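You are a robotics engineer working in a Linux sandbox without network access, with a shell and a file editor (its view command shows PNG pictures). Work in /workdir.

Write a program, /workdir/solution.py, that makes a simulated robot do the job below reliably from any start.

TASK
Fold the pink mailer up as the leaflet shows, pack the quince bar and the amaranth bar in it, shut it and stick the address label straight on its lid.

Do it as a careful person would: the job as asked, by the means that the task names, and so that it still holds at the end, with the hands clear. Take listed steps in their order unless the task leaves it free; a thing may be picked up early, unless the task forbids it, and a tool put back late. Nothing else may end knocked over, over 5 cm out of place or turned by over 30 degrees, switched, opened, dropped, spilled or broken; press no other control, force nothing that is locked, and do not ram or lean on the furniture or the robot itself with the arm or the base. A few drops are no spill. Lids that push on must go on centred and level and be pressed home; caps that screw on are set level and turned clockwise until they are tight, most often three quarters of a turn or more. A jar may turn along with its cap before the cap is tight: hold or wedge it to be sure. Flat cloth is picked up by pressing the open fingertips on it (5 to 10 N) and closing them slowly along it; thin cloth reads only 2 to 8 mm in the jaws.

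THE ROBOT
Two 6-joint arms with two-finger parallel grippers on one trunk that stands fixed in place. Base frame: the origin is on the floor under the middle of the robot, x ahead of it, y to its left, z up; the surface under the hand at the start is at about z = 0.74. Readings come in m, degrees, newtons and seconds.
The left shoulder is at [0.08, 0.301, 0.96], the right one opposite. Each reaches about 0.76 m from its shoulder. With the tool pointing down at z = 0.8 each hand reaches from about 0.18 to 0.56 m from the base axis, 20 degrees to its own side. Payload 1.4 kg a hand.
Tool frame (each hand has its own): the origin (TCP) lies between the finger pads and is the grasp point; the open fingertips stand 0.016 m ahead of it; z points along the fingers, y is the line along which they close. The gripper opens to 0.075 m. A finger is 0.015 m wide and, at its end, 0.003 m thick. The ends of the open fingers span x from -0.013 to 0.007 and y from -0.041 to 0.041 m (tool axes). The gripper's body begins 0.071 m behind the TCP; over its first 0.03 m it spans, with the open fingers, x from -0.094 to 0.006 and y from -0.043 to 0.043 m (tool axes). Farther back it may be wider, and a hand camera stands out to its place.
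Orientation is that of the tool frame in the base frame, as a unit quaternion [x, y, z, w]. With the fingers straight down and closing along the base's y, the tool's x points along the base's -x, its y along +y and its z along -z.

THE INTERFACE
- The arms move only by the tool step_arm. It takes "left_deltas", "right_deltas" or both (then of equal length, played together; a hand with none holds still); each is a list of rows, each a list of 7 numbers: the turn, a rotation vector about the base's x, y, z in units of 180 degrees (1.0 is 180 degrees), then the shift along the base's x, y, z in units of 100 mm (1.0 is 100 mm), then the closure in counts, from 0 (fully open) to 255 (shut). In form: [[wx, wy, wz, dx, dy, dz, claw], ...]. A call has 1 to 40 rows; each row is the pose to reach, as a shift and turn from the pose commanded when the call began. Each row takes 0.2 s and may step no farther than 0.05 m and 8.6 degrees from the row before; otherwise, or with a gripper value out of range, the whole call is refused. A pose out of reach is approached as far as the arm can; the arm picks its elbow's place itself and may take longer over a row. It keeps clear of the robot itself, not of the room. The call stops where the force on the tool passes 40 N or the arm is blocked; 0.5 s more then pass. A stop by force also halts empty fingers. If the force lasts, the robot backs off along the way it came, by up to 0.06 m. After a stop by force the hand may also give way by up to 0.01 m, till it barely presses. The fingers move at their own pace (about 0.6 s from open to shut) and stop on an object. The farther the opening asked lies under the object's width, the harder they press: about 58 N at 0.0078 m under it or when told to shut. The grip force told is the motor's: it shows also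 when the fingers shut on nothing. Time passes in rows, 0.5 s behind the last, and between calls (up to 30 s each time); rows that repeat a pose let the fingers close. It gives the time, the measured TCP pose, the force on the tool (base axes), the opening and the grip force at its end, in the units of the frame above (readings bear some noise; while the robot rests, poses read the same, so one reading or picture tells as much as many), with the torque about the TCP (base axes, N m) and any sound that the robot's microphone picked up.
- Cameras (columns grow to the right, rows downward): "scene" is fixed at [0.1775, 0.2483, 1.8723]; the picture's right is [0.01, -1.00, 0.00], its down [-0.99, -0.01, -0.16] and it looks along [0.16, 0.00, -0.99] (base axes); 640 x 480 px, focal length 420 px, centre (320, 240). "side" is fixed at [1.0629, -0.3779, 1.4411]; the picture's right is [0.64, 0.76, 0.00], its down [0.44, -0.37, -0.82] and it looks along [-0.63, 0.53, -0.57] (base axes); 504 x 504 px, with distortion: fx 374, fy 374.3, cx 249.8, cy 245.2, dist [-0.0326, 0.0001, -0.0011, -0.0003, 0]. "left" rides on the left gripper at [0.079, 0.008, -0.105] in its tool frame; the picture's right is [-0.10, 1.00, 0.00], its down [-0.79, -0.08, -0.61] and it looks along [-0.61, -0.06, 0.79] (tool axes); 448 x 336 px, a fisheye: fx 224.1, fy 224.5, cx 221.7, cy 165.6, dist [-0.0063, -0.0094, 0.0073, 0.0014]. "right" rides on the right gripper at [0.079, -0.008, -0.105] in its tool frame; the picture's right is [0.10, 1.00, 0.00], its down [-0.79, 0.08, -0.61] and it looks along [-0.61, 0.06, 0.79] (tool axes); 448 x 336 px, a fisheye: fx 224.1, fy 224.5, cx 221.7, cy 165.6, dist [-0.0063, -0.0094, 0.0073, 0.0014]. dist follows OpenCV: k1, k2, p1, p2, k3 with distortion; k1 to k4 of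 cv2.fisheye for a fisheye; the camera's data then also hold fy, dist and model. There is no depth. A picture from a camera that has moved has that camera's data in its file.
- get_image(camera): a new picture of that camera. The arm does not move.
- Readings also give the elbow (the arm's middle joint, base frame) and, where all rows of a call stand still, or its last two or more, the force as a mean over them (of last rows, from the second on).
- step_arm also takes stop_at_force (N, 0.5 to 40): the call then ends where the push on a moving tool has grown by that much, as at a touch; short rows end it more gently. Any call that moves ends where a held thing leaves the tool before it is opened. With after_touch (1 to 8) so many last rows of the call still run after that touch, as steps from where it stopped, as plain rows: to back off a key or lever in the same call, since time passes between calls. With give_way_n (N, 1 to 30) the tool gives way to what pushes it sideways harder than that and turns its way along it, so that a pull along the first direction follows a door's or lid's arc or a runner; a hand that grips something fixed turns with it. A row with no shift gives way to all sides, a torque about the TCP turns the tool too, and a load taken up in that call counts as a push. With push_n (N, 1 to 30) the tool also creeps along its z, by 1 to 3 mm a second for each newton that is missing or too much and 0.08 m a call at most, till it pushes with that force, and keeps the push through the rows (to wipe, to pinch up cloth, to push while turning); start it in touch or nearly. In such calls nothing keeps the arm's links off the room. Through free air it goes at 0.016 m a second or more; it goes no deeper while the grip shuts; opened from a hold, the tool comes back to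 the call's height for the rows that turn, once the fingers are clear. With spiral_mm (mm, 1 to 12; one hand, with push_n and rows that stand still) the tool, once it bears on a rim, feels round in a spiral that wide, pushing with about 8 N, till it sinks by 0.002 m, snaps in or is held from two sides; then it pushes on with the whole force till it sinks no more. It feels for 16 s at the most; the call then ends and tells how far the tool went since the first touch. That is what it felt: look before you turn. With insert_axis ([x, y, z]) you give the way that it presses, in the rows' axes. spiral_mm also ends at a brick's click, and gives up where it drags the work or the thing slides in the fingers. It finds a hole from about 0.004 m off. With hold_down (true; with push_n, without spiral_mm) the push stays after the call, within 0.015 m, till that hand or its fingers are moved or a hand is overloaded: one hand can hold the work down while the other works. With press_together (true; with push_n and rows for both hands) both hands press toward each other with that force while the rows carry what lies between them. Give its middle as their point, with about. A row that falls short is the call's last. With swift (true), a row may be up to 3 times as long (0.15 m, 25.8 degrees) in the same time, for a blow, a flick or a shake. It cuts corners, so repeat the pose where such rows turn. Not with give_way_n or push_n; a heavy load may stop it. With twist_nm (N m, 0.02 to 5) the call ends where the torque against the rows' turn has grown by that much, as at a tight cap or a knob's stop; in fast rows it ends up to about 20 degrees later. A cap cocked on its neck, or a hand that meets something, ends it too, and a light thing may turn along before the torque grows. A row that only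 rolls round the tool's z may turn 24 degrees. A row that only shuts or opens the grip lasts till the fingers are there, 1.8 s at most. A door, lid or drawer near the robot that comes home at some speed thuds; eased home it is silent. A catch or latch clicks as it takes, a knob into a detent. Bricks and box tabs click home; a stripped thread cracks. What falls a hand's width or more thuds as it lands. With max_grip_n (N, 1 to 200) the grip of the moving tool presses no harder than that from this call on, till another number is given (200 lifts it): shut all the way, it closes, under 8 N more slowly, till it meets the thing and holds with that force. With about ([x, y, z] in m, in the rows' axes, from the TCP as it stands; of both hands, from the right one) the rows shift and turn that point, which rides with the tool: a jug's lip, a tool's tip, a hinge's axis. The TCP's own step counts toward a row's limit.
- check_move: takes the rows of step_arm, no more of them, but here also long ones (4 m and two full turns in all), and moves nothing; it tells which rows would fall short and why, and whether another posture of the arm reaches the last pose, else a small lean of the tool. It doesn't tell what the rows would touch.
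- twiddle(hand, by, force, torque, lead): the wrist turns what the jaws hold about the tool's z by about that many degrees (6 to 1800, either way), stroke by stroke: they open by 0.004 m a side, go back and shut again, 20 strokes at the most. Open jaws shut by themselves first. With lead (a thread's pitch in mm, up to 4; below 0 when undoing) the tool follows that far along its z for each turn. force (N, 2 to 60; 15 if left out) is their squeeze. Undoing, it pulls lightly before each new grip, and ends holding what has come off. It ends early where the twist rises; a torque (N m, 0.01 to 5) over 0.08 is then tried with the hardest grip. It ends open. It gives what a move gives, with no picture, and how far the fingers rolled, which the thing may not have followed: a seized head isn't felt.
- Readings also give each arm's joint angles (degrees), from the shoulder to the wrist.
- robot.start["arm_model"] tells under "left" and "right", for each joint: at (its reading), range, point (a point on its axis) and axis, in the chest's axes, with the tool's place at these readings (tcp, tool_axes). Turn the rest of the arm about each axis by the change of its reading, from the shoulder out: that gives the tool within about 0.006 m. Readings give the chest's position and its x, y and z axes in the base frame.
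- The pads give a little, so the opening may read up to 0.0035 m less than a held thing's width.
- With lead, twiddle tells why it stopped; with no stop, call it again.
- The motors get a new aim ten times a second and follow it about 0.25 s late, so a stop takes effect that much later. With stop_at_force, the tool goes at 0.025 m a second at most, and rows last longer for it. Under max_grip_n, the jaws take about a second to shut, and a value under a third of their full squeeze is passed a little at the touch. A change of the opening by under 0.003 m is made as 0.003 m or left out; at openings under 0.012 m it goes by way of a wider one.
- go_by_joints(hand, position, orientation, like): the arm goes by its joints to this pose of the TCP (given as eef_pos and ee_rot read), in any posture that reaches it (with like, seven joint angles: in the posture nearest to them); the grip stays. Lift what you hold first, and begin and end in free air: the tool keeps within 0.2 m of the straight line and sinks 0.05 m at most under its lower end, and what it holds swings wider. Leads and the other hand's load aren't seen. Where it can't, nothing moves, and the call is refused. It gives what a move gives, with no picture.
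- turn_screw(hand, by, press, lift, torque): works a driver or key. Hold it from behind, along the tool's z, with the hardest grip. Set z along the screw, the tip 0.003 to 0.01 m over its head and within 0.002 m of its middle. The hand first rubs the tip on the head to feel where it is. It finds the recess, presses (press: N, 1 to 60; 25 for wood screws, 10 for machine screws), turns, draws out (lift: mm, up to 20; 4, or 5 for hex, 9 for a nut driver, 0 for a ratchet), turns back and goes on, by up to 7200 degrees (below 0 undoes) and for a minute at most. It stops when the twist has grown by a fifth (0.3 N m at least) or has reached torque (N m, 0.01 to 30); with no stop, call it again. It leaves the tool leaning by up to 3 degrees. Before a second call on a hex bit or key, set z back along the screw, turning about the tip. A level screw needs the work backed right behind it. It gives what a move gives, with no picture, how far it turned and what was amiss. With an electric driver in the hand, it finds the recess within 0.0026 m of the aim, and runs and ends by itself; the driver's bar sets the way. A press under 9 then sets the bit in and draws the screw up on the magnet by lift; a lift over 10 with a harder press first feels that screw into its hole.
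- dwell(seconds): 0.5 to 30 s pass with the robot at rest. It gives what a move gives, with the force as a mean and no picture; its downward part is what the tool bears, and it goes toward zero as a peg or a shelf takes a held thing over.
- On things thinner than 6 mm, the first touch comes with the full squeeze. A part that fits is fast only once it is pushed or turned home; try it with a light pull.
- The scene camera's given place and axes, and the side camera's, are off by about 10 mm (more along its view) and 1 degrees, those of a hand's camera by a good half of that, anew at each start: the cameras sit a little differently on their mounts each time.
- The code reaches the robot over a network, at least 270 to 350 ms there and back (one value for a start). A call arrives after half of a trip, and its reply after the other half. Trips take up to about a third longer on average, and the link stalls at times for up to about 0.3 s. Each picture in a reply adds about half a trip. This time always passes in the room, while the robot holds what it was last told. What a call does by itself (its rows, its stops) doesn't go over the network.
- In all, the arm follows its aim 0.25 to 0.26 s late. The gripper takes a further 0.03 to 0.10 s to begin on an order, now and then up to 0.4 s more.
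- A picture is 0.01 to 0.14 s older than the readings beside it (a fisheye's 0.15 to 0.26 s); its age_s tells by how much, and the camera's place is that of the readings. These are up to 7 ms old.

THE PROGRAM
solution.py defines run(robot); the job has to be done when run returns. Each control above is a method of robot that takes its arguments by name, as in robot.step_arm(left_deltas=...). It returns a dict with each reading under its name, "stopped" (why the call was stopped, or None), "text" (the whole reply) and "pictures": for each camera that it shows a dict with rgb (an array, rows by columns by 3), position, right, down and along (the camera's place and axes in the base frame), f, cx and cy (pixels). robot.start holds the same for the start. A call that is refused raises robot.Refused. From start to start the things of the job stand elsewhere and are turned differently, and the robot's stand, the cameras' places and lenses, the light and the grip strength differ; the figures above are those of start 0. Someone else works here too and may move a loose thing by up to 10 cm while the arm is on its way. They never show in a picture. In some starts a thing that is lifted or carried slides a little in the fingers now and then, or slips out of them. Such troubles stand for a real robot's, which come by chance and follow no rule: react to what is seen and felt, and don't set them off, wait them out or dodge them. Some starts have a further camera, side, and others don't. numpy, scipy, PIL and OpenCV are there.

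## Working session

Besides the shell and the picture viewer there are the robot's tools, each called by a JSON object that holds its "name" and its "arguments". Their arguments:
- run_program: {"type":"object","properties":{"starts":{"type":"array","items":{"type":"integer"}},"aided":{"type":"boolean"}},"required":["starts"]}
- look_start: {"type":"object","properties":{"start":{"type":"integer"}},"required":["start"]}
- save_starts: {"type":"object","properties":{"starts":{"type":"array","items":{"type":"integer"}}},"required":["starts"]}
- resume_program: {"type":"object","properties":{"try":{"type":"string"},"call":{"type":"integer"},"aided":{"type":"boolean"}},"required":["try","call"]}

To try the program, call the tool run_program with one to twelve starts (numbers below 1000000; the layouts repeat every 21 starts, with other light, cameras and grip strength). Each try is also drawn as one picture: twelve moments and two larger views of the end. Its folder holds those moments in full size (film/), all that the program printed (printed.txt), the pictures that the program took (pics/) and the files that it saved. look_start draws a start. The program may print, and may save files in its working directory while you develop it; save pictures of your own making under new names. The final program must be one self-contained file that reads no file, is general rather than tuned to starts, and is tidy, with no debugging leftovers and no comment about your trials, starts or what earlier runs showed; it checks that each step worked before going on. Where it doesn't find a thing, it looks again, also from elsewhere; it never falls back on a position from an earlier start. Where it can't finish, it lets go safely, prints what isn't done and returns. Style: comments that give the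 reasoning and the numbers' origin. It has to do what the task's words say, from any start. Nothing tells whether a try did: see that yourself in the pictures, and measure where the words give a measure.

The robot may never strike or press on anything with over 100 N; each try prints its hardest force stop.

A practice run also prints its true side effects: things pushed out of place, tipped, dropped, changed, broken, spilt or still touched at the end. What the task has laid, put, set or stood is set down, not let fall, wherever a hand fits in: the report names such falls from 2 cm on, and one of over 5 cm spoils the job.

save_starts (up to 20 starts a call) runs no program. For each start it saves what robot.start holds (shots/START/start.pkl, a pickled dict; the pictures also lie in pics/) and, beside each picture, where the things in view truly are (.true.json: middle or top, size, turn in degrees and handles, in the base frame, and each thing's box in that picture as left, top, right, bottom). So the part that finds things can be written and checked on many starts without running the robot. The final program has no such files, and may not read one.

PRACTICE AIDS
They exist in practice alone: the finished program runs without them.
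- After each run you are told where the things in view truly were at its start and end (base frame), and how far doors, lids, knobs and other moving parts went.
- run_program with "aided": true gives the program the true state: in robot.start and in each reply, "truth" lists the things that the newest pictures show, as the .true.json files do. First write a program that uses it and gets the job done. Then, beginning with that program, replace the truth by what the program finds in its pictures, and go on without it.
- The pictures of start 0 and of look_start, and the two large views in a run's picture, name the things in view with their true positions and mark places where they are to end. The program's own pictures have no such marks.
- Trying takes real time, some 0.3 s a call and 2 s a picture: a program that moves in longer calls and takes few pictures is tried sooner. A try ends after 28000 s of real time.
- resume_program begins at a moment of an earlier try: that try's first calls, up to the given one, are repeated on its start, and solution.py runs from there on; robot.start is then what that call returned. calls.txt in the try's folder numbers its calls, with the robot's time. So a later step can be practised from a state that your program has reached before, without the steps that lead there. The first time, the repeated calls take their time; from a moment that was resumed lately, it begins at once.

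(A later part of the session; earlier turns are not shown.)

```bash
cd /workdir && cat src/d_arms.py
```

```text
# ------------------------------------------------------------------------------------- calibration

# An arm's errors: six joint offsets (degrees), the sag of joints 2 to 5 (degrees per N m) and the
# nudge of its camera on the mount. The doubts follow the stated few degrees and millimetres.
USUAL_ERRORS = np.r_[np.zeros(6), 0, 0.3, 0.2, 0.2, np.zeros(6)]
ARM_DOUBT = np.r_[1, 1.5, 2, 2, 2, 2.5, 0.05, 0.08, 0.3, 0.3, 5, 5, 5, 0.6, 0.6, 0.6]
SCENE_DOUBT = np.array([12, 12, 18, 1, 1, 1])
OPEN_TIPS = block((6,), (-39, 39))          # the open fingers' corners on the camera's side
View = namedtuple('View', 'camera picture stand on_blank weight')


def error_basis(hand, pose):
    """How each joint offset and each sag nudges the fingertips at this pose."""
    lines, points, (tip, axes) = links(hand, joints(hand, *pose))
    jacobian = np.vstack([np.cross(lines, tip - points).T * np.radians(1000), lines.T])
    # Rough masses (kg) and centres of the links beyond each joint; the fitted sags take up the scale.
    masses = [(1.47, (points[1] + points[2]) / 2), (0.98, (points[2] + points[3]) / 2),
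              (0.47, (points[3] + points[4]) / 2), (0.4, points[4] + 0.02 * axes[:, 2]),
              (0.7, points[4] + 0.085 * axes[:, 2])]
    torques = [lines[k] @ sum(np.cross(centre - points[k], -9.81 * mass * Z) for mass, centre in masses[k - 1:])
               for k in range(1, 5)]
    return np.hstack([jacobian, jacobian[:, 1:5] * torques])


class Calibration:
    """The errors of both arms and all three cameras, fitted to pictures of the flat blank."""

    def __init__(self):
        self.errors = {LEFT: USUAL_ERRORS, RIGHT: USUAL_ERRORS, 'scene': np.zeros(6)}
        self.views = []
        self.stands = []                    # the places (mm, mm, degrees) where the blank was viewed

    def true(self, hand, reading):
        return nudged(reading, error_basis(hand, reading) @ self.errors[hand][:10])

    def reading(self, hand, pose):
        reading = pose
        for _ in range(2):
            reading = nudged(reading, apart(pose, self.true(hand, reading)))
        return reading

    @staticmethod
    def camera_pose(picture, errors):
        if picture.basis is None:
            return nudged(picture.told, errors)
        return compose(nudged(picture.reading, picture.basis @ errors[:10]), nudged(picture.mount, errors[10:]))

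    def view(self, camera, picture, state):
        """Where this picture was taken from, as seen from the blank; None if it doesn't show that."""
        found = picture.find_mailer(state, 0.15, 15)
        state = dict(zip(PLACE, found))
        fit = fit_camera(picture, state) if found.score > 0.15 else None
        if fit is None:
            return None
        pose, covariance = fit
        if camera in HANDS:                 # friction in the joints leaves this much unexplained
            covariance = covariance + np.diag([0.5, 0.5, 0.5, 0.1, 0.1, 0.1]) ** 2
        return View(camera, picture, len(self.stands), compose(inverse(box_pose(state)), pose),
                    np.linalg.cholesky(np.linalg.inv(covariance)).T)

    def add(self, views, state):
        """Fits all errors anew, with these views of the blank at one more stand; gives its place."""
        self.views += views
        self.stands.append([state['x'] * 1000, state['y'] * 1000, state['yaw']])
        # The fingertips in the hand's own pictures tie its camera to the point that does the work.
        tips = {}
        for hand in HANDS:
            pictures = [view.picture for view in self.views if view.camera == hand]
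            tips[hand] = pictures[0], find_fingertips(pictures, pictures[0].project(OPEN_TIPS, pictures[0].mount))

        def unpack(x):
            return {'scene': x[:6], LEFT: x[6:22], RIGHT: x[22:38]}, x[38:].reshape(-1, 3)

        def residuals(x):
            errors, stands = unpack(x)
            blanks = [standing(x / 1000, y / 1000, yaw) for x, y, yaw in stands]
            parts = [view.weight @ apart(self.camera_pose(view.picture, errors[view.camera]),
                                         compose(blanks[view.stand], view.on_blank)) for view in self.views]
            for hand, (picture, pixels) in tips.items():
                parts += [(picture.project(OPEN_TIPS, nudged(picture.mount, errors[hand][10:])) - pixels).ravel(),
                          (errors[hand] - USUAL_ERRORS) / ARM_DOUBT]
            return np.concatenate(parts + [errors['scene'] / SCENE_DOUBT])

        x = np.concatenate([self.errors['scene'], self.errors[LEFT], self.errors[RIGHT], *self.stands])
        self.errors, stands = unpack(least_squares(residuals, x, 2.5, 4)[0])
        self.stands = list(stands)
        return dict(zip(PLACE, stands[-1] / (1000, 1000, 1)))


# ------------------------------------------------------------------------------------------ motion

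# A waypoint: the fingertips' true place, the tool's axes, the jaws' gap (mm) and the force (N) that
# the fingertips are to exert there. What is left out stays as it was.
Aim = namedtuple('Aim', 'tip axes gap push', defaults=(None,) * 4)
STILL, RELAX, SHUT = Aim(), Aim(push=ZERO), Aim(gap=0)
OPEN = 75


class Arms:
    """Moves the fingertips to true places, with a force where one is asked for."""

    def __init__(self, robot):
        self.robot = robot
        self.reply = robot.start
        self.calibration = Calibration()
        self.heard = ''
        self.sent, self.aim = {}, {}
        for hand in HANDS:
            self.take_up(hand, min(self.width(hand), OPEN))

    def width(self, hand):
        return self.reply[f'{hand}_width'] * 1000

    def reading(self, hand):
        axes = Rotation.from_quat(self.reply[f'{hand}_ee_rot']).as_matrix()
        return self.reply[f'{hand}_eef_pos'] + axes @ TIP, axes

    def tip(self, hand):
        return self.calibration.true(hand, self.reading(hand))[0]

    def take_up(self, hand, gap):
        """Goes on from where the hand is: after a stop, the robot's command is its measured pose."""
        self.sent[hand] = self.reading(hand)
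        self.aim[hand] = Aim(*self.calibration.true(hand, self.sent[hand]), gap, ZERO)

    def picture(self, camera):
        picture = Picture(self.robot.get_image(camera=camera)['pictures'][camera])
        if camera in HANDS:
            picture.reading = self.reading(camera)
            picture.basis = error_basis(camera, picture.reading)
            picture.mount = compose(inverse(picture.reading), picture.told)
        picture.pose = self.calibration.camera_pose(picture, self.calibration.errors[camera])
        return picture

    def wait(self, seconds):
        self.reply = self.robot.dwell(seconds=seconds)

    def command(self, hand, aim):
        """The pose to command: the joints are springs, so a force is asked for by aiming beyond."""
        pose = self.calibration.reading(hand, aim[:2])
        if not aim.push.any():
            return pose
        angles = joints(hand, *pose)
        lines, points, _ = links(hand, angles)
        return links(hand, angles + np.degrees(np.cross(lines, pose[0] - points) @ aim.push / STIFFNESS))[2]

    def rows(self, hand, aims, speed):
        """Cuts the way through these waypoints into rows of 0.2 s; gives them and the last waypoint."""
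        def between(a, b, count):
            turn = rotation_vector(b[1] @ a[1].T)
            return [(a[0] + (b[0] - a[0]) * t, rotation(turn * t) @ a[1], t) for t in np.arange(1, count + 1) / count]

        def tcp(pose):
            return pose[0] - pose[1] @ TIP, pose[1]

        last, sent, rows = self.aim[hand], tcp(self.sent[hand]), []
        for aim in aims:
            aim = Aim(*(old if new is None else new for old, new in zip(last, aim)))
            shift, turn = np.linalg.norm(apart(aim, last).reshape(2, 3), axis=1)
            count = max(shift / (speed * 200), turn / 8, abs(aim.gap - last.gap) / 18.8,
                        np.linalg.norm(aim.push - last.push) / 3, 1)
            for tip, axes, t in between(last, aim, int(np.ceil(count - 1e-6))):
                pose = tcp(self.command(hand, Aim(tip, axes, push=last.push + (aim.push - last.push) * t)))
                claw = round(255 * (1 - np.clip(last.gap + (aim.gap - last.gap) * t, 0, OPEN) / OPEN))
                # A row may step 50 mm and 8.6 degrees at the most.
                pieces = int((np.linalg.norm(apart(pose, sent).reshape(2, 3), axis=1) / (49, 8.5)).max()) + 1
                rows += [(place, axes, claw) for place, axes, _ in between(sent, pose, pieces)]
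                sent = pose
            last = aim
        return rows, last

    def move(self, paths, speed=0.1, **options):
        """Moves each hand in `paths` through its waypoints; the one with the shorter way waits at its end."""
        plans = {hand: self.rows(hand, aims, speed) for hand, aims in paths.items()}
        count = max(len(rows) for rows, _ in plans.values())
        for first in range(0, count, 40):
            deltas, ends = {}, {}
            for hand, (rows, _) in plans.items():
                rows = (rows + rows[-1:] * count)[first:min(first + 40, count)]
                tip, axes = self.sent[hand]
                deltas[f'{hand}_deltas'] = [
                    [*(rotation_vector(row[1] @ axes.T) / 180).tolist(),
                     *((row[0] - tip + axes @ TIP) * 10).tolist(), int(row[2])] for row in rows]
                ends[hand] = rows[-1][0] + rows[-1][1] @ TIP, rows[-1][1]
            try:
                self.reply = self.robot.step_arm(**deltas, **options)
            except self.robot.Refused as refusal:
                for hand in paths:
                    self.aim[hand] = Aim(*self.calibration.true(hand, self.sent[hand]), self.aim[hand].gap, ZERO)
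                raise Trouble(f'a move was refused: {refusal}')
            self.heard += str(self.reply.get('heard', ''))
            self.sent.update(ends)
            if self.reply['stopped'] or 'out of reach' in self.reply['text']:
                for hand in HANDS if self.reply['stopped'] else paths:
                    self.take_up(hand, self.width(hand) if hand in paths else self.aim[hand].gap)
                raise Trouble(self.reply['stopped'] or 'a pose was out of reach')
        self.aim.update({hand: last for hand, (_, last) in plans.items()})

    def go(self, hand, *aims, **options):
        self.move({hand: aims}, **options)

    def shifted(self, hand, by, **changes):
        return Aim(self.aim[hand].tip + by, **changes)

    def raised(self, hand, aim, by):
        """An aim shifted by this vector, where the wrist may need more lean."""
        axes = leaning(hand, aim.tip + by, aim.axes, 5)
        return Aim(aim.tip + by, aim.axes if axes is None else axes, aim.gap)

    def swing(self, hand, aim):
        """Waypoints to an aim along which all joints turn evenly, never under the straight line."""
        start = self.aim[hand]
        first, last = joints(hand, *start[:2]), joints(hand, *aim[:2])
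        count = int((np.linalg.norm(apart(aim, start).reshape(2, 3), axis=1) / (35, 6.5)).max()) + 1
        way = []
        for t in np.arange(1, count) / count:
            tip, axes = links(hand, first + (last - first) * t)[2]
            tip[2] = max(tip[2], start.tip[2] + (aim.tip[2] - start.tip[2]) * t)
            way.append(Aim(tip, axes, aim.gap))
        return way + [aim]

    def park(self, *hands):
        """Swings the hands out to their sides, where they hide nothing from the scene camera."""
        paths = {}
        for hand in hands or HANDS:
            out = -60 * SIGN[hand]
            tip = shoulder(hand) + 0.285 * toward(out) - 0.01 * Z
            if np.linalg.norm(self.aim[hand].tip - tip) > 0.005:
                paths[hand] = self.swing(hand, Aim(tip, lean(out, 5, out + 180)))
        if paths:
            self.move(paths, speed=0.24)

    def settle(self, hand):
        """After a row that fell short, the robot's command is not known; going by joints sets it anew."""
        tip, axes = self.sent[hand]
        try:
            self.reply = self.robot.go_by_joints(hand=hand, position=(tip - axes @ TIP).tolist(),
                                                 orientation=Rotation.from_matrix(axes).as_quat().tolist())
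        except self.robot.Refused as refusal:
            raise Trouble(f'a move was refused: {refusal}')
```

```bash
cd /workdir && cat src/e_job.py
```

```text
# ----------------------------------------------------------------------------------------- the job

# The mailer's stations (x, y, yaw). At each, the hands reach the flaps in hand from both sides within
# their joints' ranges, and stay off the robot's chest and the label feeder on the right.
FOR_WALLS = (0.385, 0.08, 0)
FOR_SIDES = (0.385, 0.105, -90)
FOR_PACKING = (0.41, 0.08, -38)
FOR_LID = (0.4, 0.07, -81)

# The blank turns about the middle of its smallest enclosing circle (radius 245 mm), held between two
# fingertips in opposite nooks of its outline: each nook's corner and its way out.
HUB = np.array([0, 0.045, 0])
NOOKS = [((131.8, 53), (1, 1)), ((131.8, -53), (1, -1)), ((-131.8, -53), (-1, -1)), ((-131.8, 53), (-1, 1))]

# Left of y = 0.39 the bars are clear of the turning blank and of the hands that fold it.
ASIDE = 0.39
BAR_PLACES = list(itertools.product((0.47, 0.44, 0.5), (0.53, 0.41, 0.47, 0.35, 0.29)))      # y, x
LID_TOP = 71.5


class Bench(Arms):
    """Finds the things, and keeps track of the mailer."""

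    def __init__(self, robot):
        super().__init__(robot)
        self.box = {}
        self.table = self.label = None

    def at(self, x, y, z=0):
        """A point of the mailer's frame (mm, z from the table) in the base frame."""
        origin, axes = box_pose(self.box)
        return origin + axes @ (x, y, z) / 1000

    def on_box(self, point):
        origin, axes = box_pose(self.box)
        return (point - origin) @ axes * 1000

    def along(self, x, y, z=0):
        return box_pose(self.box)[1] @ (x, y, z)

    def to(self, x, y, z, axes=None, gap=None, push=None):
        return Aim(self.at(x, y, z), axes, gap, push)

    def tilted(self, azimuth, tilt, camera, side=1):
        """lean() in the mailer's frame; side = -1 gives the mirror image."""
        if side < 0:
            azimuth, camera = 180 - azimuth, 180 - camera
        return lean(self.box['yaw'] + azimuth, tilt, self.box['yaw'] + camera)

    def inside_table(self, point):
        return cv2.pointPolygonTest(self.table, (point[0] * 1000, point[1] * 1000), True) / 1000

    def off_feeder(self, tip, axes):
        """Whether a hand at this pose keeps 15 mm from the label and its feeder (144 x 120 mm in all)."""
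        origin, turn = standing(*self.label[:3])
        x, y, z = ((np.vstack([BULK, ZERO]) @ axes.T + tip - origin) @ turn).T
        return not np.any((abs(x - 0.032) < 0.087) & (abs(y) < 0.075) & (z < FEEDER_TOP - TABLE + 0.015))

    def on_table(self, station):
        """The station, moved out if need be: the front wall, 52 mm off its middle, gets pressed down."""
        edge = 0.5 - self.inside_table((0.5, station[1]))
        return max(station[0], edge + 0.062), *station[1:]

    def place(self):
        return np.array([self.box[key] for key in PLACE])

    def off_station(self, station):
        x, y, yaw = self.place() - station
        return np.hypot(x, y) > 0.012 or abs(wrap(yaw)) > 5

    def search(self, what, find, least, hands):
        """Looks for a thing with the scene camera, and then with the hands from several places."""
        self.park()
        found = find(self.picture('scene'))
        for hand, turn in itertools.product(hands, (0, -35, 35)):
            if found.score > least:
                break
            # From 0.26 m up, the fisheye sees all that this hand can reach; the lid stands 0.23 m high.
            axes = lean(turn, 15, turn + 180)
            self.go(hand, *self.swing(hand, Aim(shoulder(hand) + 0.33 * toward(turn) + 0.04 * Z, axes)), speed=0.2)
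            found = find(self.picture(hand))
            self.park()
        if found.score <= least:
            raise Trouble(f'{what} is not to be found')
        return found

    def look(self, guesses=None, cameras=('scene',)):
        """Fits the mailer's place anew, and the folds in `guesses`, each from the best of its angles."""
        guesses = guesses or {}
        pictures = [self.picture(camera) for camera in cameras]

        def misfit(state):
            return np.mean([picture.misfit(state) for picture in pictures])

        def fit(state):
            for name, angles in guesses.items():
                state = min(({**state, name: angle} for angle in angles), key=misfit)
            return fit_mailer(pictures, state, PLACE + tuple(guesses))

        state = fit(self.box)
        if misfit(state) > 0.12:            # it has been pushed, or someone has moved it
            found = pictures[0].find_mailer(self.box, 0.15, 45)
            state = min(state, fit({**self.box, **dict(zip(PLACE, found))}), key=misfit)
        self.box = state

    def look_again(self):
        """With the hands at the mailer, makes sure that nobody has moved it while they came."""
        before = self.place()
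        self.look()
        if self.off_station(before):
            raise Trouble('the mailer has been moved')
        self.box.update(zip(PLACE, before))

    def view_poses(self, hand, count, seed):
        """Varied poses, like those of the work, from which this hand's camera sees the blank's middle."""
        random, poses = np.random.default_rng(seed), []
        for _ in range(4000):
            middle = self.at(*random.uniform((-50, -10), (50, 90)))
            out = heading(hand, middle)
            roll = np.linspace(-90, 90, count)[len(poses)]
            axes = lean(out + random.uniform(-100, 100), random.uniform(5, 48), out + 180 + roll)
            # The fingertips then lie in the picture's middle, and the blank's middle 20 degrees above.
            sight = axes @ (-0.31, 0, 0.95)
            tip = middle - sight * random.uniform(0.24, 0.3) + axes @ (-0.078, 0, 0.121)
            if sight[2] < -0.65 and tip[2] > FEEDER_TOP + 0.035 and tip[0] < 0.55 and reachable(hand, tip, axes):
                poses.append(Aim(tip, axes, OPEN))
                if len(poses) == count:
                    break
        return poses

    def calibrate(self, count):
        """Adds `count` views of the flat blank from each hand to the calibration."""
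        self.park()
        before = self.picture('scene')
        views = [self.calibration.view('scene', before, self.box)]
        for hand in HANDS:
            for aim in self.view_poses(hand, count, len(self.calibration.views)):
                self.go(hand, *self.swing(hand, aim), STILL, speed=0.2)
                views.append(self.calibration.view(hand, self.picture(hand), self.box))
            self.go(hand, self.shifted(hand, 0.03 * Z), speed=0.2)
            self.park()
        views = [view for view in views if view]
        if any(sum(view.camera == hand for view in views) < 3 for hand in HANDS):
            raise Trouble('the hands do not see the blank clearly')
        after = self.picture('scene')
        first, last = (picture.find_mailer(self.box, 0.15, 15) for picture in (before, after))
        if np.hypot(first.x - last.x, first.y - last.y) > 0.005 or abs(wrap(first.yaw - last.yaw)) > 1.5:
            raise Trouble('the blank was moved while the hands were viewing it')
        self.box = self.calibration.add(views, self.box)
        after.pose = self.calibration.camera_pose(after, self.calibration.errors['scene'])
        self.table = after.find_table()

    def back_off(self):
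        """From wherever a step broke off: lets go, draws the fingers straight back and parks."""
        paths = {hand: [RELAX, Aim(gap=min(self.width(hand) + 12, OPEN)), STILL] for hand in HANDS}
        self.move(paths, max_grip_n=200)
        for hand in HANDS:
            way = [self.aim[hand]]
            while way[-1].tip[2] < TABLE + 0.14:
                way.append(self.raised(hand, way[-1], 0.008 * Z - 0.008 * way[-1].axes[:, 2] * (len(way) < 6)))
            outward = -0.1 * SIGN[hand] * Y * (SIGN[hand] * way[-1].tip[1] > -0.25)
            self.go(hand, *way, self.raised(hand, way[-1], outward))
        self.park()
        for hand in HANDS:
            self.settle(hand)


class Job(Bench):
    """The steps. Each begins with the hands parked and a fresh look, so that it can be tried again."""

    def __init__(self, robot):
        super().__init__(robot)
        self.packed = []

    def attempt(self, name, step, tries=4):
        """Runs a step, backing off and starting it over after any trouble; tells whether it got done."""
        for _ in range(tries):
            try:
                step()
                return True
            except Trouble as trouble:
                print(f'Trouble while trying to {name}: {trouble}')
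            for _ in range(3):
                try:
                    self.back_off()
                    break
                except Trouble as trouble:
                    print(f'Trouble while backing off: {trouble}')
        return False

    # ------------------------------------------------------------------------------- getting ready

    def survey(self):
        found = self.search('the blank', lambda picture: picture.find_mailer(
            {'x': 0.45, 'y': 0, 'yaw': 0}, 0.35, 180), 0.5, HANDS)
        self.box = dict(zip(PLACE, found))
        self.calibrate(5)
        self.find_label()

    def find_label(self):
        self.label = self.search(
            'the label', lambda picture: picture.find_label((0.45, -0.3, 0), 0.35, 180), 0.78, [RIGHT])

    def find_bar(self, name):
        return self.search(f'the {name}', lambda picture: picture.find_bar(name, (0.45, 0.25), 0.45), 0.5, [LEFT])

    @staticmethod
    def bar_grip(bar, for_packing):
        """Tool axes that take a bar across its width, as upright as the reach allows, or None.

        Only a lean of 12 degrees along the bar fits between the mailer's walls.
        """
        tip = np.array([bar.x, bar.y, TABLE + 0.006])
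        leans = [(12, 0)] if for_packing else sorted(
            itertools.product((12, 0, -12, 22, -22, 32), (0, 8, -8, 15, -15)), key=lambda a: abs(a[0] - 8) + 3 * abs(a[1]))
        ends = sorted((bar.yaw, bar.yaw + 180), key=lambda end: abs(wrap(end - heading(LEFT, tip))))
        for (tilt, across), end in itertools.product(leans, ends):
            axes = rotation(toward(end) * across) @ lean(end, tilt, end + 180)
            if all(reachable(LEFT, tip + Z * up, axes, 6) for up in (0, 0.08)):
                return axes
        return None

    def rake_in(self, bar):
        """Draws a bar that lies beyond the grip's reach 8 cm nearer, with the shut fingers behind it."""
        out = heading(LEFT, np.array(bar[:2]))
        behind = np.array([bar.x, bar.y, TABLE + 0.01]) + 0.062 * toward(out)
        axes = next((axes for axes in (lean(out, tilt, out + 180) for tilt in range(20, 60, 5))
                     if reachable(LEFT, behind + 0.04 * Z, axes, 3)), None)
        if axes is None:
            raise Trouble('a bar lies out of reach')
        self.go(LEFT, *self.swing(LEFT, Aim(behind + 0.04 * Z, axes, 0)), speed=0.2)
        self.go(LEFT, Aim(behind), Aim(behind - 0.11 * toward(out)), Aim(behind - 0.09 * toward(out) + 0.08 * Z),
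                speed=0.06)

    def take_bar(self, name, bar, for_packing):
        """Grips a bar; gives the bar's yaw as the hand's camera saw it just before."""
        for _ in range(4):
            axes = self.bar_grip(bar, for_packing)
            if axes is None:
                raise Trouble(f'the {name} lies where the hand cannot take it')
            tip = np.array([bar.x, bar.y, TABLE + 0.006])
            self.go(LEFT, *self.swing(LEFT, Aim(tip + 0.08 * Z, axes, OPEN)), STILL, speed=0.2)
            seen = self.picture(LEFT).find_bar(name, bar, 0.14)
            if seen.score < 0.4:
                raise Trouble(f'the {name} is no longer where it was')
            turn = wrap(2 * (seen.yaw - bar.yaw)) / 2
            settled = np.hypot(seen.x - bar.x, seen.y - bar.y) < 0.015 and abs(turn) < 6
            bar = seen
            if settled:
                break
        tip = np.array([bar.x, bar.y, TABLE + 0.006])
        self.go(LEFT, Aim(tip + 0.03 * Z, rotation(Z * turn) @ axes), Aim(tip), speed=0.07)
        self.go(LEFT, SHUT, STILL, STILL, STILL, max_grip_n=18)
        if not 41 < self.width(LEFT) < 50:
            raise Trouble(f'the jaws have not closed on the {name}')
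        return bar

    def set_aside(self, name, for_packing=False):
        """Leaves a bar out of the way of the folding, and so that it can be taken for packing."""
        for _ in range(5):
            bar = self.find_bar(name)
            nearest = bar.y - np.abs(cos_sin(bar.yaw)) @ (0.023, 0.043)
            if nearest > (0.27 if for_packing else ASIDE) and self.bar_grip(bar, True) is not None:
                return bar
            if self.bar_grip(bar, False) is None:
                self.rake_in(bar)
                continue
            others = [self.find_bar(other) for other in BARS if other != name and other not in self.packed]
            bar = self.take_bar(name, bar, False)
            tip, axes = self.aim[LEFT][:2]
            for yaw, (y, x), end in itertools.product((10, -20, 35), BAR_PLACES, (0, 180)):
                place, turned = np.array([x, y, tip[2]]), rotation(Z * (yaw + end - bar.yaw)) @ axes
                roll = joints(LEFT, place, turned)[5] - joints(LEFT, tip, axes)[5]
                if (self.inside_table(place) > 0.035 and reachable(LEFT, place, turned, 6) and abs(roll) < 130
                        and all(np.hypot(x - other.x, y - other.y) > 0.11 for other in others)):
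                    break
            else:
                raise Trouble(f'there is no free place for the {name}')
            # 32 mm clears the other bar, and is no height to fall from.
            self.go(LEFT, Aim(tip + 0.032 * Z), speed=0.06)
            self.go(LEFT, *self.swing(LEFT, Aim(place + 0.032 * Z, turned)), Aim(place + 0.008 * Z), speed=0.12)
            self.go(LEFT, Aim(place), Aim(gap=66), STILL, Aim(place + 0.08 * Z), speed=0.06, max_grip_n=200)
        raise Trouble(f'the {name} does not stay where it is put')

    def clear_table(self):
        for name in sorted(BARS, key=lambda name: -self.find_bar(name).y):
            self.set_aside(name)

    def nook_aim(self, hand, place, nook):
        """The shut fingertips on the table, 18 mm out of a nook of the blank at this place; or None."""
        origin, axes = standing(*place)
        corner, out = NOOKS[nook]
        point = origin + axes @ [*(corner + 18 * np.array(out)), 0] / 1000
        axes = self.poking(hand, *np.round(point[:2], 2))
        return None if axes is None else Aim(point + Z * lowest(axes), axes, 0)

    @cache
    def poking(self, hand, x, y):
        """Tool axes for fingertips on the table at this place, or None."""
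        point = np.array([x, y, TABLE])
        # Leaning toward each other keeps the wrists apart; the camera may have to dodge feeder or chest.
        for tilt, roll in itertools.product((14, 0), (0, 25, -25, 50, -50)):
            axes = leaning(hand, point + 0.02 * Z, lean(90 * SIGN[hand], tilt, heading(hand, point) + 180 + roll))
            if axes is not None and self.off_feeder(point, axes):
                return axes
        return None

    def plan_stroke(self, station):
        """Searches a grid of places (A*) for the blank's way to a station, with few changes of nooks.

        Gives the places of the first stroke, and each hand's nook. A node counts the steps of the hub
        (12 mm) and of the yaw (4 degrees) from the station.
        """
        goal = station[:2] + (rotation(Z * station[2]) @ HUB)[:2]

        def place(node):
            yaw = station[2] + 4 * node[2]
            return (*(goal + 0.012 * np.array(node[:2]) - (rotation(Z * yaw) @ HUB)[:2]), yaw)

        @cache
        def inside(node, k):
            """How far inside the table's edge each fingertip is; None if the hands cannot be there."""
            aims = {hand: self.nook_aim(hand, place(node), nook) for hand, nook in zip(HANDS, (k, k - 2))}
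            if all(aims.values()) and aims[LEFT].tip[1] > aims[RIGHT].tip[1] and between_arms(aims) > 0.045:
                return np.array([self.inside_table(aim.tip) for aim in aims.values()])
            return None

        def successors(node, k):
            yield from ((12, node, other) for other in range(4) if other != k)
            for step in (*itertools.product((-1, 0, 1), (-1, 0, 1), (0,)), (0, 0, 1), (0, 0, -1)):
                i, j, turn = np.add(node, step).tolist()
                new, from_edge = (i, j, (turn + 45) % 90 - 45), self.inside_table(goal + 0.012 * np.array([i, j]))
                # The blank must not fall, and turns only where it clears feeder, bars and leaflet.
                may_turn = -3 <= j <= 0 and from_edge < 0.21
                if (from_edge > 0.04 and abs(j) <= max(abs(node[1]), 3) and i <= max(node[0], 6)
                        and (may_turn or not step[2]) and inside(new, k) is not None):
                    # A finger that may have left the table must not come back: it would strike the edge.
                    before, after = inside(node, k), inside(new, k)
                    if not np.any((before < 0.008) & (after > np.maximum(before + 0.001, -0.006))):
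                        yield np.linalg.norm(step), new, k

        start = (*np.round((self.at(*HUB * 1000)[:2] - goal) / 0.012).astype(int).tolist(),
                 round(wrap(self.box['yaw'] - station[2]) / 4))
        queue, done = [(0, 0, [(start, k)]) for k in range(4)], set()
        while queue:
            _, cost, path = heapq.heappop(queue)
            if path[-1] in done or inside(*path[-1]) is None:
                continue
            done.add(path[-1])
            if not any(path[-1][0]):
                k = path[0][1]
                stroke = list(itertools.takewhile(lambda step: step[1] == k, path))
                nodes = [node for node, _ in stroke]
                return [place(node) for node in nodes], dict(zip(HANDS, (k, k - 2)))
            for more, node, k in successors(*path[-1]):
                to_go = np.hypot(*node[:2]) + abs(node[2])
                heapq.heappush(queue, (cost + more + 1.4 * to_go, cost + more, path + [(node, k)]))
        raise Trouble('the hands cannot get round the blank')

    def bring_blank(self):
        """Slides and turns the flat blank to its first station, and calibrates there more finely."""
        station = self.on_table(FOR_WALLS)
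        for _ in range(12):
            self.look()
            if not self.off_station(station):
                return self.calibrate(8)
            way, nooks = self.plan_stroke(station)

            def aim(hand, place, clearance, up=0, push=0):
                outer = self.nook_aim(hand, place, nooks[hand])
                inward = rotation(Z * place[2]) @ [*NOOKS[nooks[hand]][1], 0] * (clearance - 18) / 1000
                return self.raised(hand, outer, inward + Z * up / 1000)._replace(push=-push * Z)

            # The hand nearer to the robot comes first and leaves last, as the other arm may pass over it.
            for hand in sorted(HANDS, key=lambda hand: aim(hand, way[0], 18).tip[0]):
                self.go(hand, *self.swing(hand, aim(hand, way[0], 18, 100)), aim(hand, way[0], 18, 12), speed=0.2)
            self.look_again()
            # Bearing lightly on the table, the fingertips stay below the top of the 3 mm card.
            self.move({hand: [aim(hand, way[0], 18, -1), aim(hand, way[0], 18, -1, 4)] for hand in HANDS}, speed=0.012)
            self.move({hand: [aim(hand, place, 3, -1, 4) for place in way] for hand in HANDS}, speed=0.06)
            self.move({hand: [aim(hand, way[-1], 10, 0), aim(hand, way[-1], 18, 6), aim(hand, way[-1], 18, 20)]
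                       for hand in HANDS}, speed=0.04)
            for hand in sorted(HANDS, key=lambda hand: -self.aim[hand].tip[0]):
                self.go(hand, aim(hand, way[-1], 18, 100), speed=0.2)
                self.park(hand)
            self.box.update(zip(PLACE, way[-1]))
        raise Trouble('the blank does not come to its station')
```

```bash
cd /workdir && cat src/f_fold.py
```

```text
    # ------------------------------------------------------------------ ways of touching the mailer

    def pad(self, x, y, z, axes, push=None):
        """With the jaws 60 mm apart, the lower finger's pad at (x, y) and its end z over the table.

        The pads grip card far better than the fingers' backs do, so a pad can lift a flap by its edge.
        """
        to_pad = -np.sign(axes[2, 1]) * axes[:, 1] * 0.03
        return Aim(self.at(x, y, z) + Z * (lowest(axes, 60) + to_pad[2]) - to_pad, axes, 60, push)

    def straddling(self, side, outward, back=30):
        """Tool axes with the jaws across a side wall, leaning back from the lid and out from the box."""
        return rotation(self.along(0, side) * outward) @ self.tilted(90, back, 270)

    def pin(self, hand, x, y, z=3):
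        """Holds the mailer down with the shut fingertips: it is so light that it would slide or tip."""
        self.go(hand, self.to(x, y, z), Aim(push=-17 * Z), speed=0.03)

    def against_wall(self, wall, x, radius, angles, force=4, axes=None, off=4.5):
        """Waypoints on the outside of the front or back wall as it turns through these angles."""
        out = 1 if wall == 'back' else -1
        return [self.to(x, out * (51.5 + radius * c + off * s), 1.5 + radius * s - off * c, axes,
                        push=self.along(0, -out * s, c) * force) for c, s in map(cos_sin, angles)]

    def overfold(self, hand, wall, x, radius):
        """Presses a wall on to about 150 degrees, where its ears meet the side flaps, and lets it set."""
        for angle, force in ((150, 8), (152, 12), (152, 16)):
            self.go(hand, *self.against_wall(wall, x, radius, [angle], force), speed=0.04)
            _, y, z = self.on_box(self.tip(hand))
            out = (y if wall == 'back' else -y) - 51.5
            if np.degrees(np.arctan2(z - 1.5, out) + np.arcsin(4.5 / np.hypot(out, z - 1.5))) > 151:
                break
        self.wait(7)

    def round_lid(self):
        """The left hand's way from its side to the open box, over the wing if the lid stands between."""
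        axes = self.tilted(0, 12, 180)
        way = [self.to(-150, 110, 200, axes), self.to(-140, -25, 195, axes)]
        return way if self.box['yaw'] > -65 else [self.to(-170, -30, 170, axes)]

    def pinch(self, hand, aim, thickness, push=ZERO):
        """Comes down over a wall with the jaws open and shuts them on it."""
        self.go(hand, aim, SHUT, STILL, Aim(push=push), speed=0.08)
        if abs(self.width(hand) - thickness) > 0.35 * thickness + 0.8:
            raise Trouble('the jaws have not closed on the wall')

    def carry(self, station):
        """Takes the open mailer by its front wall to a station, with a new grip where the wrist runs out."""
        station = self.on_table(station)
        for _ in range(5):
            if not self.off_station(station):
                return
            start = self.place()
            places = np.linspace(start, (*station[:2], start[2] + wrap(station[2] - start[2])), 16)
            options = []
            # The right hand has the first choice, as the standing lid is not in its way.
            for hand, tilt, camera in itertools.product((RIGHT, LEFT), (10, -10, 25, -25, 40), (0, 180)):
                # Leaning back by 3 degrees keeps the wrist off the tuck flap.
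                held = (np.array([0.02 * SIGN[hand], -0.0515, 0.048]),
                        rotation(3 * X) @ lean(90 + 90 * SIGN[hand], tilt, camera))
                way = list(itertools.takewhile(lambda pose: reachable(hand, *pose) and reachable(
                    hand, pose[0] + 0.07 * Z, pose[1], 4), (compose(standing(*place), held) for place in places)))
                options.append((len(way) / (1 if hand == RIGHT else 3), hand, way))
            _, hand, way = max(options, key=lambda option: option[0])
            if len(way) < 2:
                raise Trouble('the front wall is out of reach')
            (tip, axes), (last_tip, last_axes) = way[0], way[-1]
            entry = [Aim(tip + self.along(0.03 * SIGN[hand], -0.04, 0.06), axes, 44)]
            if hand == LEFT:
                entry = self.round_lid() + entry
            self.go(hand, *self.swing(hand, entry[0]), *entry[1:], Aim(tip - 0.035 * axes[:, 2]), speed=0.18)
            self.pinch(hand, Aim(tip), 2.5)
            self.go(hand, *(Aim(tip + 0.005 * Z, axes) for tip, axes in way), Aim(last_tip), speed=0.08)
            self.box.update(zip(PLACE, places[len(way) - 1]))
            self.go(hand, Aim(gap=36), STILL, Aim(last_tip - 0.035 * last_axes[:, 2]),
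                    Aim(last_tip + self.along(0.03 * SIGN[hand], -0.04, 0.06)),
                    *self.round_lid()[::-1] if hand == LEFT else [], speed=0.12)
            self.park()
            self.look()
        raise Trouble('the mailer does not come to its station')

    # ----------------------------------------------------------------- leaflet 2: front and back wall

    def start_folds(self):
        """Gets the front and the back wall off the table, so that a finger fits under them.

        Pushed end on by a pad, base and front wall rise as one strut about the back crease. With a
        finger under the raised front wall, pressing the base down again then breaks the front crease.
        """
        for _ in range(3):
            self.look({'front': (0, 22), 'back': (0, 17)})
            if self.box['front'] > 13 and self.box['back'] > 10:
                return
            pinning, pushing, inward = self.tilted(-75, 25, 180), self.tilted(90, 6, 180), self.along(0, 1)
            rest = CARD + lowest(pinning) * 1000
            self.move({LEFT: self.swing(LEFT, self.to(25, 75, 100, pinning, 0)) + [self.to(25, 75, rest + 8)],
                       RIGHT: self.swing(RIGHT, self.pad(30, -130, 90, pushing)) + [self.pad(30, -130, 6, pushing)]},
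                      speed=0.2)
            self.move({LEFT: [self.to(25, 75, rest - 1), Aim(push=-17 * Z)],
                       RIGHT: [self.pad(30, -130, 0, pushing), Aim(push=-9 * Z)]}, speed=0.012)
            # The front edge is 170 mm from the back crease; the pad is aimed 3 mm into it with 10 N.
            self.move({LEFT: [Aim(push=-17 * Z - 6 * inward)],
                       RIGHT: [self.pad(30, -115.5, 0, pushing, 3 * inward - 9 * Z), Aim(push=10 * inward - 9 * Z),
                               Aim(push=10 * inward - 2 * Z), STILL]}, speed=0.03)
            # On the way up, the hand leans about the pad's normal to stay within the wrist's range.
            self.go(RIGHT, *(self.pad(30, 51.5 - 167 * c, 167 * s, rotation(-18 * s * inward) @ pushing,
                                      10 * (inward * c - Z * s))
                             for c, s in map(cos_sin, (1, *range(4, 53, 4)))), speed=0.12)
            self.wait(2)
            self.move({LEFT: [Aim(push=-17 * Z)], RIGHT: [RELAX, self.shifted(RIGHT, -0.035 * inward)]}, speed=0.08)
            self.go(RIGHT, self.to(30, -132, 70), self.to(30, -130, 18, self.tilted(86, 40, 180), 0),
                    self.to(30, -88, 18))
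            self.go(LEFT, RELAX, self.shifted(LEFT, 0.08 * Z), self.to(45, 12, 85, self.tilted(-70, 25, 180)))
            self.pin(LEFT, 45, 12)
            self.go(RIGHT, *self.against_wall('front', 30, 50, span(25, 48)), speed=0.08)
            self.go(RIGHT, *self.against_wall('front', 30, 50, span(48, 20), 0), self.to(30, -128, 20),
                    self.to(30, -135, 110), speed=0.12)
            self.go(LEFT, RELAX, self.to(30, 30, 110), self.to(10, 150, 160), speed=0.15)
            self.park()
        raise Trouble('the walls do not come off the table')

    def raise_back(self):
        """Works a finger under the lid's far end and in toward the back crease, and folds that over."""
        for _ in range(3):
            self.look({'front': (22,), 'back': (17, 45, 80)})
            if self.box['back'] > 62:
                return
            under = np.clip(228 * cos_sin(self.box['back'])[1] - 18, 26, 45)
            self.move({RIGHT: self.swing(RIGHT, self.to(-40, -110, 110, self.tilted(80, 47, 170), 0))
                       + [self.to(-40, -85, 70), self.to(-40, -36, 14)],
                       LEFT: self.swing(LEFT, self.to(0, 320, 140, self.tilted(-55, 62, 205), 0))
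                       + [self.to(0, 300, under, self.tilted(-68, 66, 195))]}, speed=0.18)
            self.pin(RIGHT, -40, -32, 5)
            self.go(LEFT, self.to(0, 250, under), *(
                self.against_wall('back', 0, radius, [angle], 200 / radius)[0]
                for angle, radius in ((20, 205), (28, 195), (40, 160), (52, 135), (58, 95), (64, 52))))
            # The hand rears up as the lid comes over, to keep its body off the card.
            steeper = self.tilted(-76, 55, 192)
            self.go(LEFT, *self.against_wall('back', 0, 52, span(68, 85)),
                    *self.against_wall('back', 0, 52, [92], axes=steeper),
                    *self.against_wall('back', 0, 52, [100, *span(108, 135)], axes=self.tilted(-85, 42, 190)),
                    speed=0.08)
            self.overfold(LEFT, 'back', 0, 52)
            self.go(LEFT, *self.against_wall('back', 0, 52, span(135, 100), 0),
                    *self.against_wall('back', 0, 52, [80], 0, steeper), self.to(10, 130, 45), self.to(10, 160, 80))
            self.move({LEFT: [self.to(-20, 230, 150)],
                       RIGHT: [RELAX, self.to(-40, -45, 50), self.to(-20, -130, 120)]}, speed=0.15)
            self.park()
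        raise Trouble('the back wall does not stand')

    def raise_front(self):
        for _ in range(3):
            self.look({'front': (22, 50, 80), 'back': (80,)})
            if self.box['front'] > 62:
                return
            # The left hand comes over the standing lid to hold the base next to the back wall.
            over = [self.to(-80, 140, 255, self.tilted(-35, 30, 160), 0), self.to(-45, 5, 255),
                    self.to(-28, 0, 130, self.tilted(-40, 6, 180))]
            self.move({LEFT: self.swing(LEFT, over[0]) + over[1:] + [self.to(-28, 22, 14)],
                       RIGHT: self.swing(RIGHT, self.to(40, -130, 100, self.tilted(88, 41, 175), 0))
                       + [self.to(40, -127, 14)]}, speed=0.16)
            self.pin(LEFT, -28, 24)
            self.go(RIGHT, self.to(35, -100, 14), *self.against_wall('front', 35, 48, span(25, 133)), speed=0.08)
            self.overfold(RIGHT, 'front', 35, 48)
            self.go(RIGHT, *self.against_wall('front', 35, 48, span(133, 70), 0), self.to(35, -110, 50),
                    self.to(35, -130, 120))
            self.go(LEFT, RELAX, self.to(-28, 10, 100), over[2], over[1]._replace(axes=over[0].axes), over[0],
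                    speed=0.15)
            self.park()
        raise Trouble('the front wall does not stand')

    # -------------------------------------------------------------------------------- leaflet 3: ears

    def turn_in_ears(self, hand):
        """Folds this hand's two ears over and lets them set, while the other hand pins the base."""
        side, other = SIGN[hand], OTHER[hand]

        def against_ear(wall, angle, off=4.5, force=3):
            # Past 100 degrees, the ear's push leans its wall out again, to about 63 degrees.
            lean_out = self.box[wall] + (63 - self.box[wall]) * np.clip(angle / 40 - 2.5, 0, 1)
            ear = f'{hand} {wall} ear'
            origin, axes = panel_poses({**self.box, ear: angle, wall: lean_out})[ear]
            azimuth = 180 - 30 * np.clip(angle / 110, 0, 1)
            return Aim(origin + axes @ (side * 121, 72 if wall == 'back' else -72, -off) / 1000,
                       self.tilted(azimuth, 48, azimuth + 90, side), push=axes[:, 2] * force)

        def backed(aim, distance):
            return Aim(aim.tip - distance * aim.axes[:, 2], aim.axes)

        self.move({other: self.swing(other, self.to(-55 * side, -50, 130, self.straddling(-side, 8, 20), 0))
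                   + [self.to(-38 * side, -14, 14)],
                   hand: self.swing(hand, self.to(170 * side, -92, 100, self.tilted(180, 48, 270, side), 0))},
                  speed=0.2)
        self.pin(other, -36 * side, -12)
        for wall, farthest in (('front', 140), ('back', 154)):
            start, end = against_ear(wall, 0, 30, 0), against_ear(wall, 60, 10, 0)
            if wall == 'back':
                self.go(hand, self.to(190 * side, -20, 60), self.to(180 * side, 92, 60, start.axes), speed=0.15)
            self.go(hand, backed(start, 0.04), start, speed=0.15)
            self.go(hand, *(against_ear(wall, angle) for angle in span(0, farthest, 12)), speed=0.08)
            self.wait(5)
            self.go(hand, *(against_ear(wall, angle, force=0) for angle in span(farthest, 80, 15)),
                    Aim(end.tip), Aim(backed(end, 0.05).tip))
            self.box.update({f'{hand} {wall} ear': 88, wall: 68})

    def square_back(self, hand):
        """Sets the back wall upright again: leaning over 8 degrees, its ear blocks the side wall."""
        side = SIGN[hand]
        high, flat = self.tilted(180, 48, 270, side), self.tilted(180, 60, 270, side)
        # The finger comes in low, under the wing.
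        self.go(hand, self.to(185 * side, 40, 75, high, 0), self.to(165 * side, 84, 40, flat),
                self.to(130 * side, 84, 26), self.to(78 * side, 84, 25), speed=0.15)
        self.go(hand, *self.against_wall('back', 78 * side, 28, (65, 80, 94)), speed=0.05)
        self.go(hand, self.to(78 * side, 72, 25, push=ZERO), self.to(130 * side, 76, 26), self.to(165 * side, 84, 40),
                self.to(185 * side, 40, 85, high), speed=0.15)
        self.box['back'] = 86

    def square_front(self, hand):
        side = SIGN[hand]
        self.go(hand, self.to(185 * side, -20, 75), self.to(150 * side, -85, 60, self.tilted(176, 48, 268, side)),
                self.to(80 * side, -85, 38), speed=0.15)
        self.go(hand, *self.against_wall('front', 80 * side, 40, (70, 80, 94), 3, off=10), speed=0.05)
        self.go(hand, *self.against_wall('front', 80 * side, 40, [70], 0, off=10), self.to(80 * side, -85, 38),
                self.to(170 * side, -85, 75), speed=0.15)
        self.box['front'] = 86

    def fold_ears(self):
        self.look({'front': (78,), 'back': (78,)})
        self.carry(FOR_SIDES)
        self.turn_in_ears(RIGHT)
        self.go(LEFT, RELAX, self.to(-55, -50, 130), speed=0.15)
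        self.turn_in_ears(LEFT)
        self.square_back(LEFT)
        self.square_front(LEFT)
        self.move({LEFT: [self.to(-190, -70, 130)],
                   RIGHT: [RELAX, self.to(55, -50, 130), self.to(190, -50, 140)]}, speed=0.15)
        self.park()

    # ------------------------------------------------------------------- leaflet 4 and 5: side walls

    def lift_side_flap(self, hand):
        """Breaks the flap's creases with a pad on its edge, so that its end stays off the table."""
        side, other = SIGN[hand], OTHER[hand]
        axes = self.straddling(side, 6, 15)

        def edge(x, z, inward=0, down=0):
            return self.pad(side * x, -30, z, axes, self.along(-side * inward, 0, -down))

        # Pushed end on with 6 N, the 68 mm inner wall rises about the double crease at x = 160.
        holding = self.aim[other].push
        self.go(hand, *self.swing(hand, edge(240, 90)), edge(240, 6), speed=0.2)
        self.go(hand, edge(240, 0), edge(240, 0, 0, 5), speed=0.012)
        self.move({hand: [edge(228, 0, 3, 5), edge(228, 0, 6, 5), edge(228, 0, 6, 2), STILL],
                   other: [Aim(push=holding + self.along(3 * side, 0))]}, speed=0.03)
        arc = ((3, 6), (10, 6), (17, 5), (25, 4), (35, 4), (45, 3), (55, 3), (64, 3))
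        self.go(hand, *(edge(*(68 * np.array(cos_sin(angle)) + (160, 0)), *force * np.array(cos_sin(angle)))
                        for angle, force in arc), speed=0.05)
        self.wait(4)
        self.move({hand: [edge(238, 55)], other: [Aim(push=holding)]})
        # The pad then gets under the raised end and pushes on, which breaks the crease at the base too.
        self.go(hand, edge(240, 5), speed=0.15)
        self.go(hand, *(edge(x, z, 2) for x, z in (
            (222, 5), (212, 13), (200, 29), (188, 48), (160, 72), (130, 90), (95, 100))), speed=0.06)
        self.wait(3)
        self.go(hand, edge(140, 90), edge(215, 80), edge(225, 125), speed=0.12)

    def roll_side(self, hand):
        """The outer finger stands the wall up, and the inner one rolls the inner wall over the ears."""
        side = SIGN[hand]

        def inner_finger(x, z, outward, gap, inward=0, down=0):
            c, s = cos_sin(outward)
            return self.to(side * (x + gap / 2 * c), -14, z - gap / 2 * s, self.straddling(side, outward), gap,
                           self.along(-side * inward, 0, -down))

        def on_inner_wall(angle, radius, outward, gap):
            c, s = cos_sin(angle)           # over the horizontal, about the wall's top at (86, 69)
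            return inner_finger(86 - radius * c + 3 * s, 69 + radius * s + 3 * c, outward, gap, 4 * s, 4 * c)

        self.go(hand, inner_finger(228, 120, 36, 0), inner_finger(220, 54, 36, 0), inner_finger(185, 48, 48, 0),
                speed=0.12)
        self.go(hand, *(inner_finger(*step, 1) for step in (
            (165, 52, 48, 0), (150, 64, 48, 15), (132, 76, 48, 35), (110, 82, 50, 50), (85, 84, 50, 50))), speed=0.06)
        self.go(hand, inner_finger(62, 84, 50, 52, 3, 1), on_inner_wall(20, 42, 45, 68), speed=0.06)
        for steps in (((0, 42, 32, 58), (-15, 42, 24, 52), (-30, 42, 15, 46)), ((-45, 42, 8, 38), (-58, 44, 0, 32))):
            self.go(hand, *(on_inner_wall(*step) for step in steps), speed=0.06)

    def seat_side(self, hand):
        """Squeezes the double wall flat and drags its tab down into the slot; tells whether it clicked."""
        side = SIGN[hand]
        self.heard = ''
        self.go(hand, self.to(77 * side, -8, 30, self.straddling(side, 0), 34, ZERO), self.to(77 * side, -8, 16),
                speed=0.05)
        for grip in (12, 18):
            # A hard squeeze low down takes the tab over the floor; three plies of card read 8.5 mm.
            self.go(hand, self.to(84 * side, -8, 17, gap=0), STILL, STILL, speed=0.03, max_grip_n=200)
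            if not 6 < self.width(hand) < 12:
                break
            self.go(hand, Aim(gap=22), STILL, self.to(83 * side, -8, 28), speed=0.03)
            self.go(hand, self.to(84 * side, -8, 28, gap=0), STILL, STILL, STILL, max_grip_n=grip)
            self.go(hand, self.to(84 * side, -8, 20, push=-12 * Z), STILL, speed=0.008)
            self.go(hand, self.to(84 * side, -8, 22, gap=22, push=ZERO), speed=0.05, max_grip_n=200)
            if 'click' in self.heard:
                break
        self.go(hand, Aim(gap=28, push=ZERO), self.to(85 * side, -40, 90), max_grip_n=200)
        return 'click' in self.heard

    def fold_side(self, hand):
        side, other = SIGN[hand], OTHER[hand]
        self.look({f'{hand} outer': (0, 30, 60), f'{hand} top': (0, 40), f'{hand} inner': (0, 40)})
        self.carry(FOR_SIDES)
        # A fingertip on the base would not withstand the side pushes; a pinch of the front wall does.
        self.go(other, *self.swing(other, self.to(-60 * side, -62, 125, self.tilted(0, 46, 180, side), 44)),
                self.to(-38 * side, -54, 85), speed=0.2)
        self.pinch(other, self.to(-38 * side, -52, 50), 2.5, -12 * Z)
        for attempt in range(4):
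            if attempt:
                self.go(hand, self.to(190 * side, -30, 115), speed=0.12)
                self.square_back(hand)
                self.go(hand, self.to(215 * side, 0, 115), speed=0.12)
            if attempt % 2 == 0:
                self.lift_side_flap(hand)
            self.roll_side(hand)
            if self.seat_side(hand):
                break
        else:
            raise Trouble(f'the tab of the {hand} wall does not click home')
        self.box.update({f'{hand} {name}': 90 for name in ('outer', 'top', 'inner', 'front ear', 'back ear')},
                        front=89, back=89)
        self.go(hand, self.to(130 * side, -40, 130), self.to(190 * side, -35, 140, self.straddling(side, 15, 15)),
                speed=0.15)
        self.go(other, RELAX, Aim(gap=36), STILL, self.to(-38 * side, -54, 85), self.to(-90 * side, -62, 125),
                self.to(-180 * side, -50, 140, self.tilted(0, 20, 180, side)), speed=0.15)
        self.park()
```

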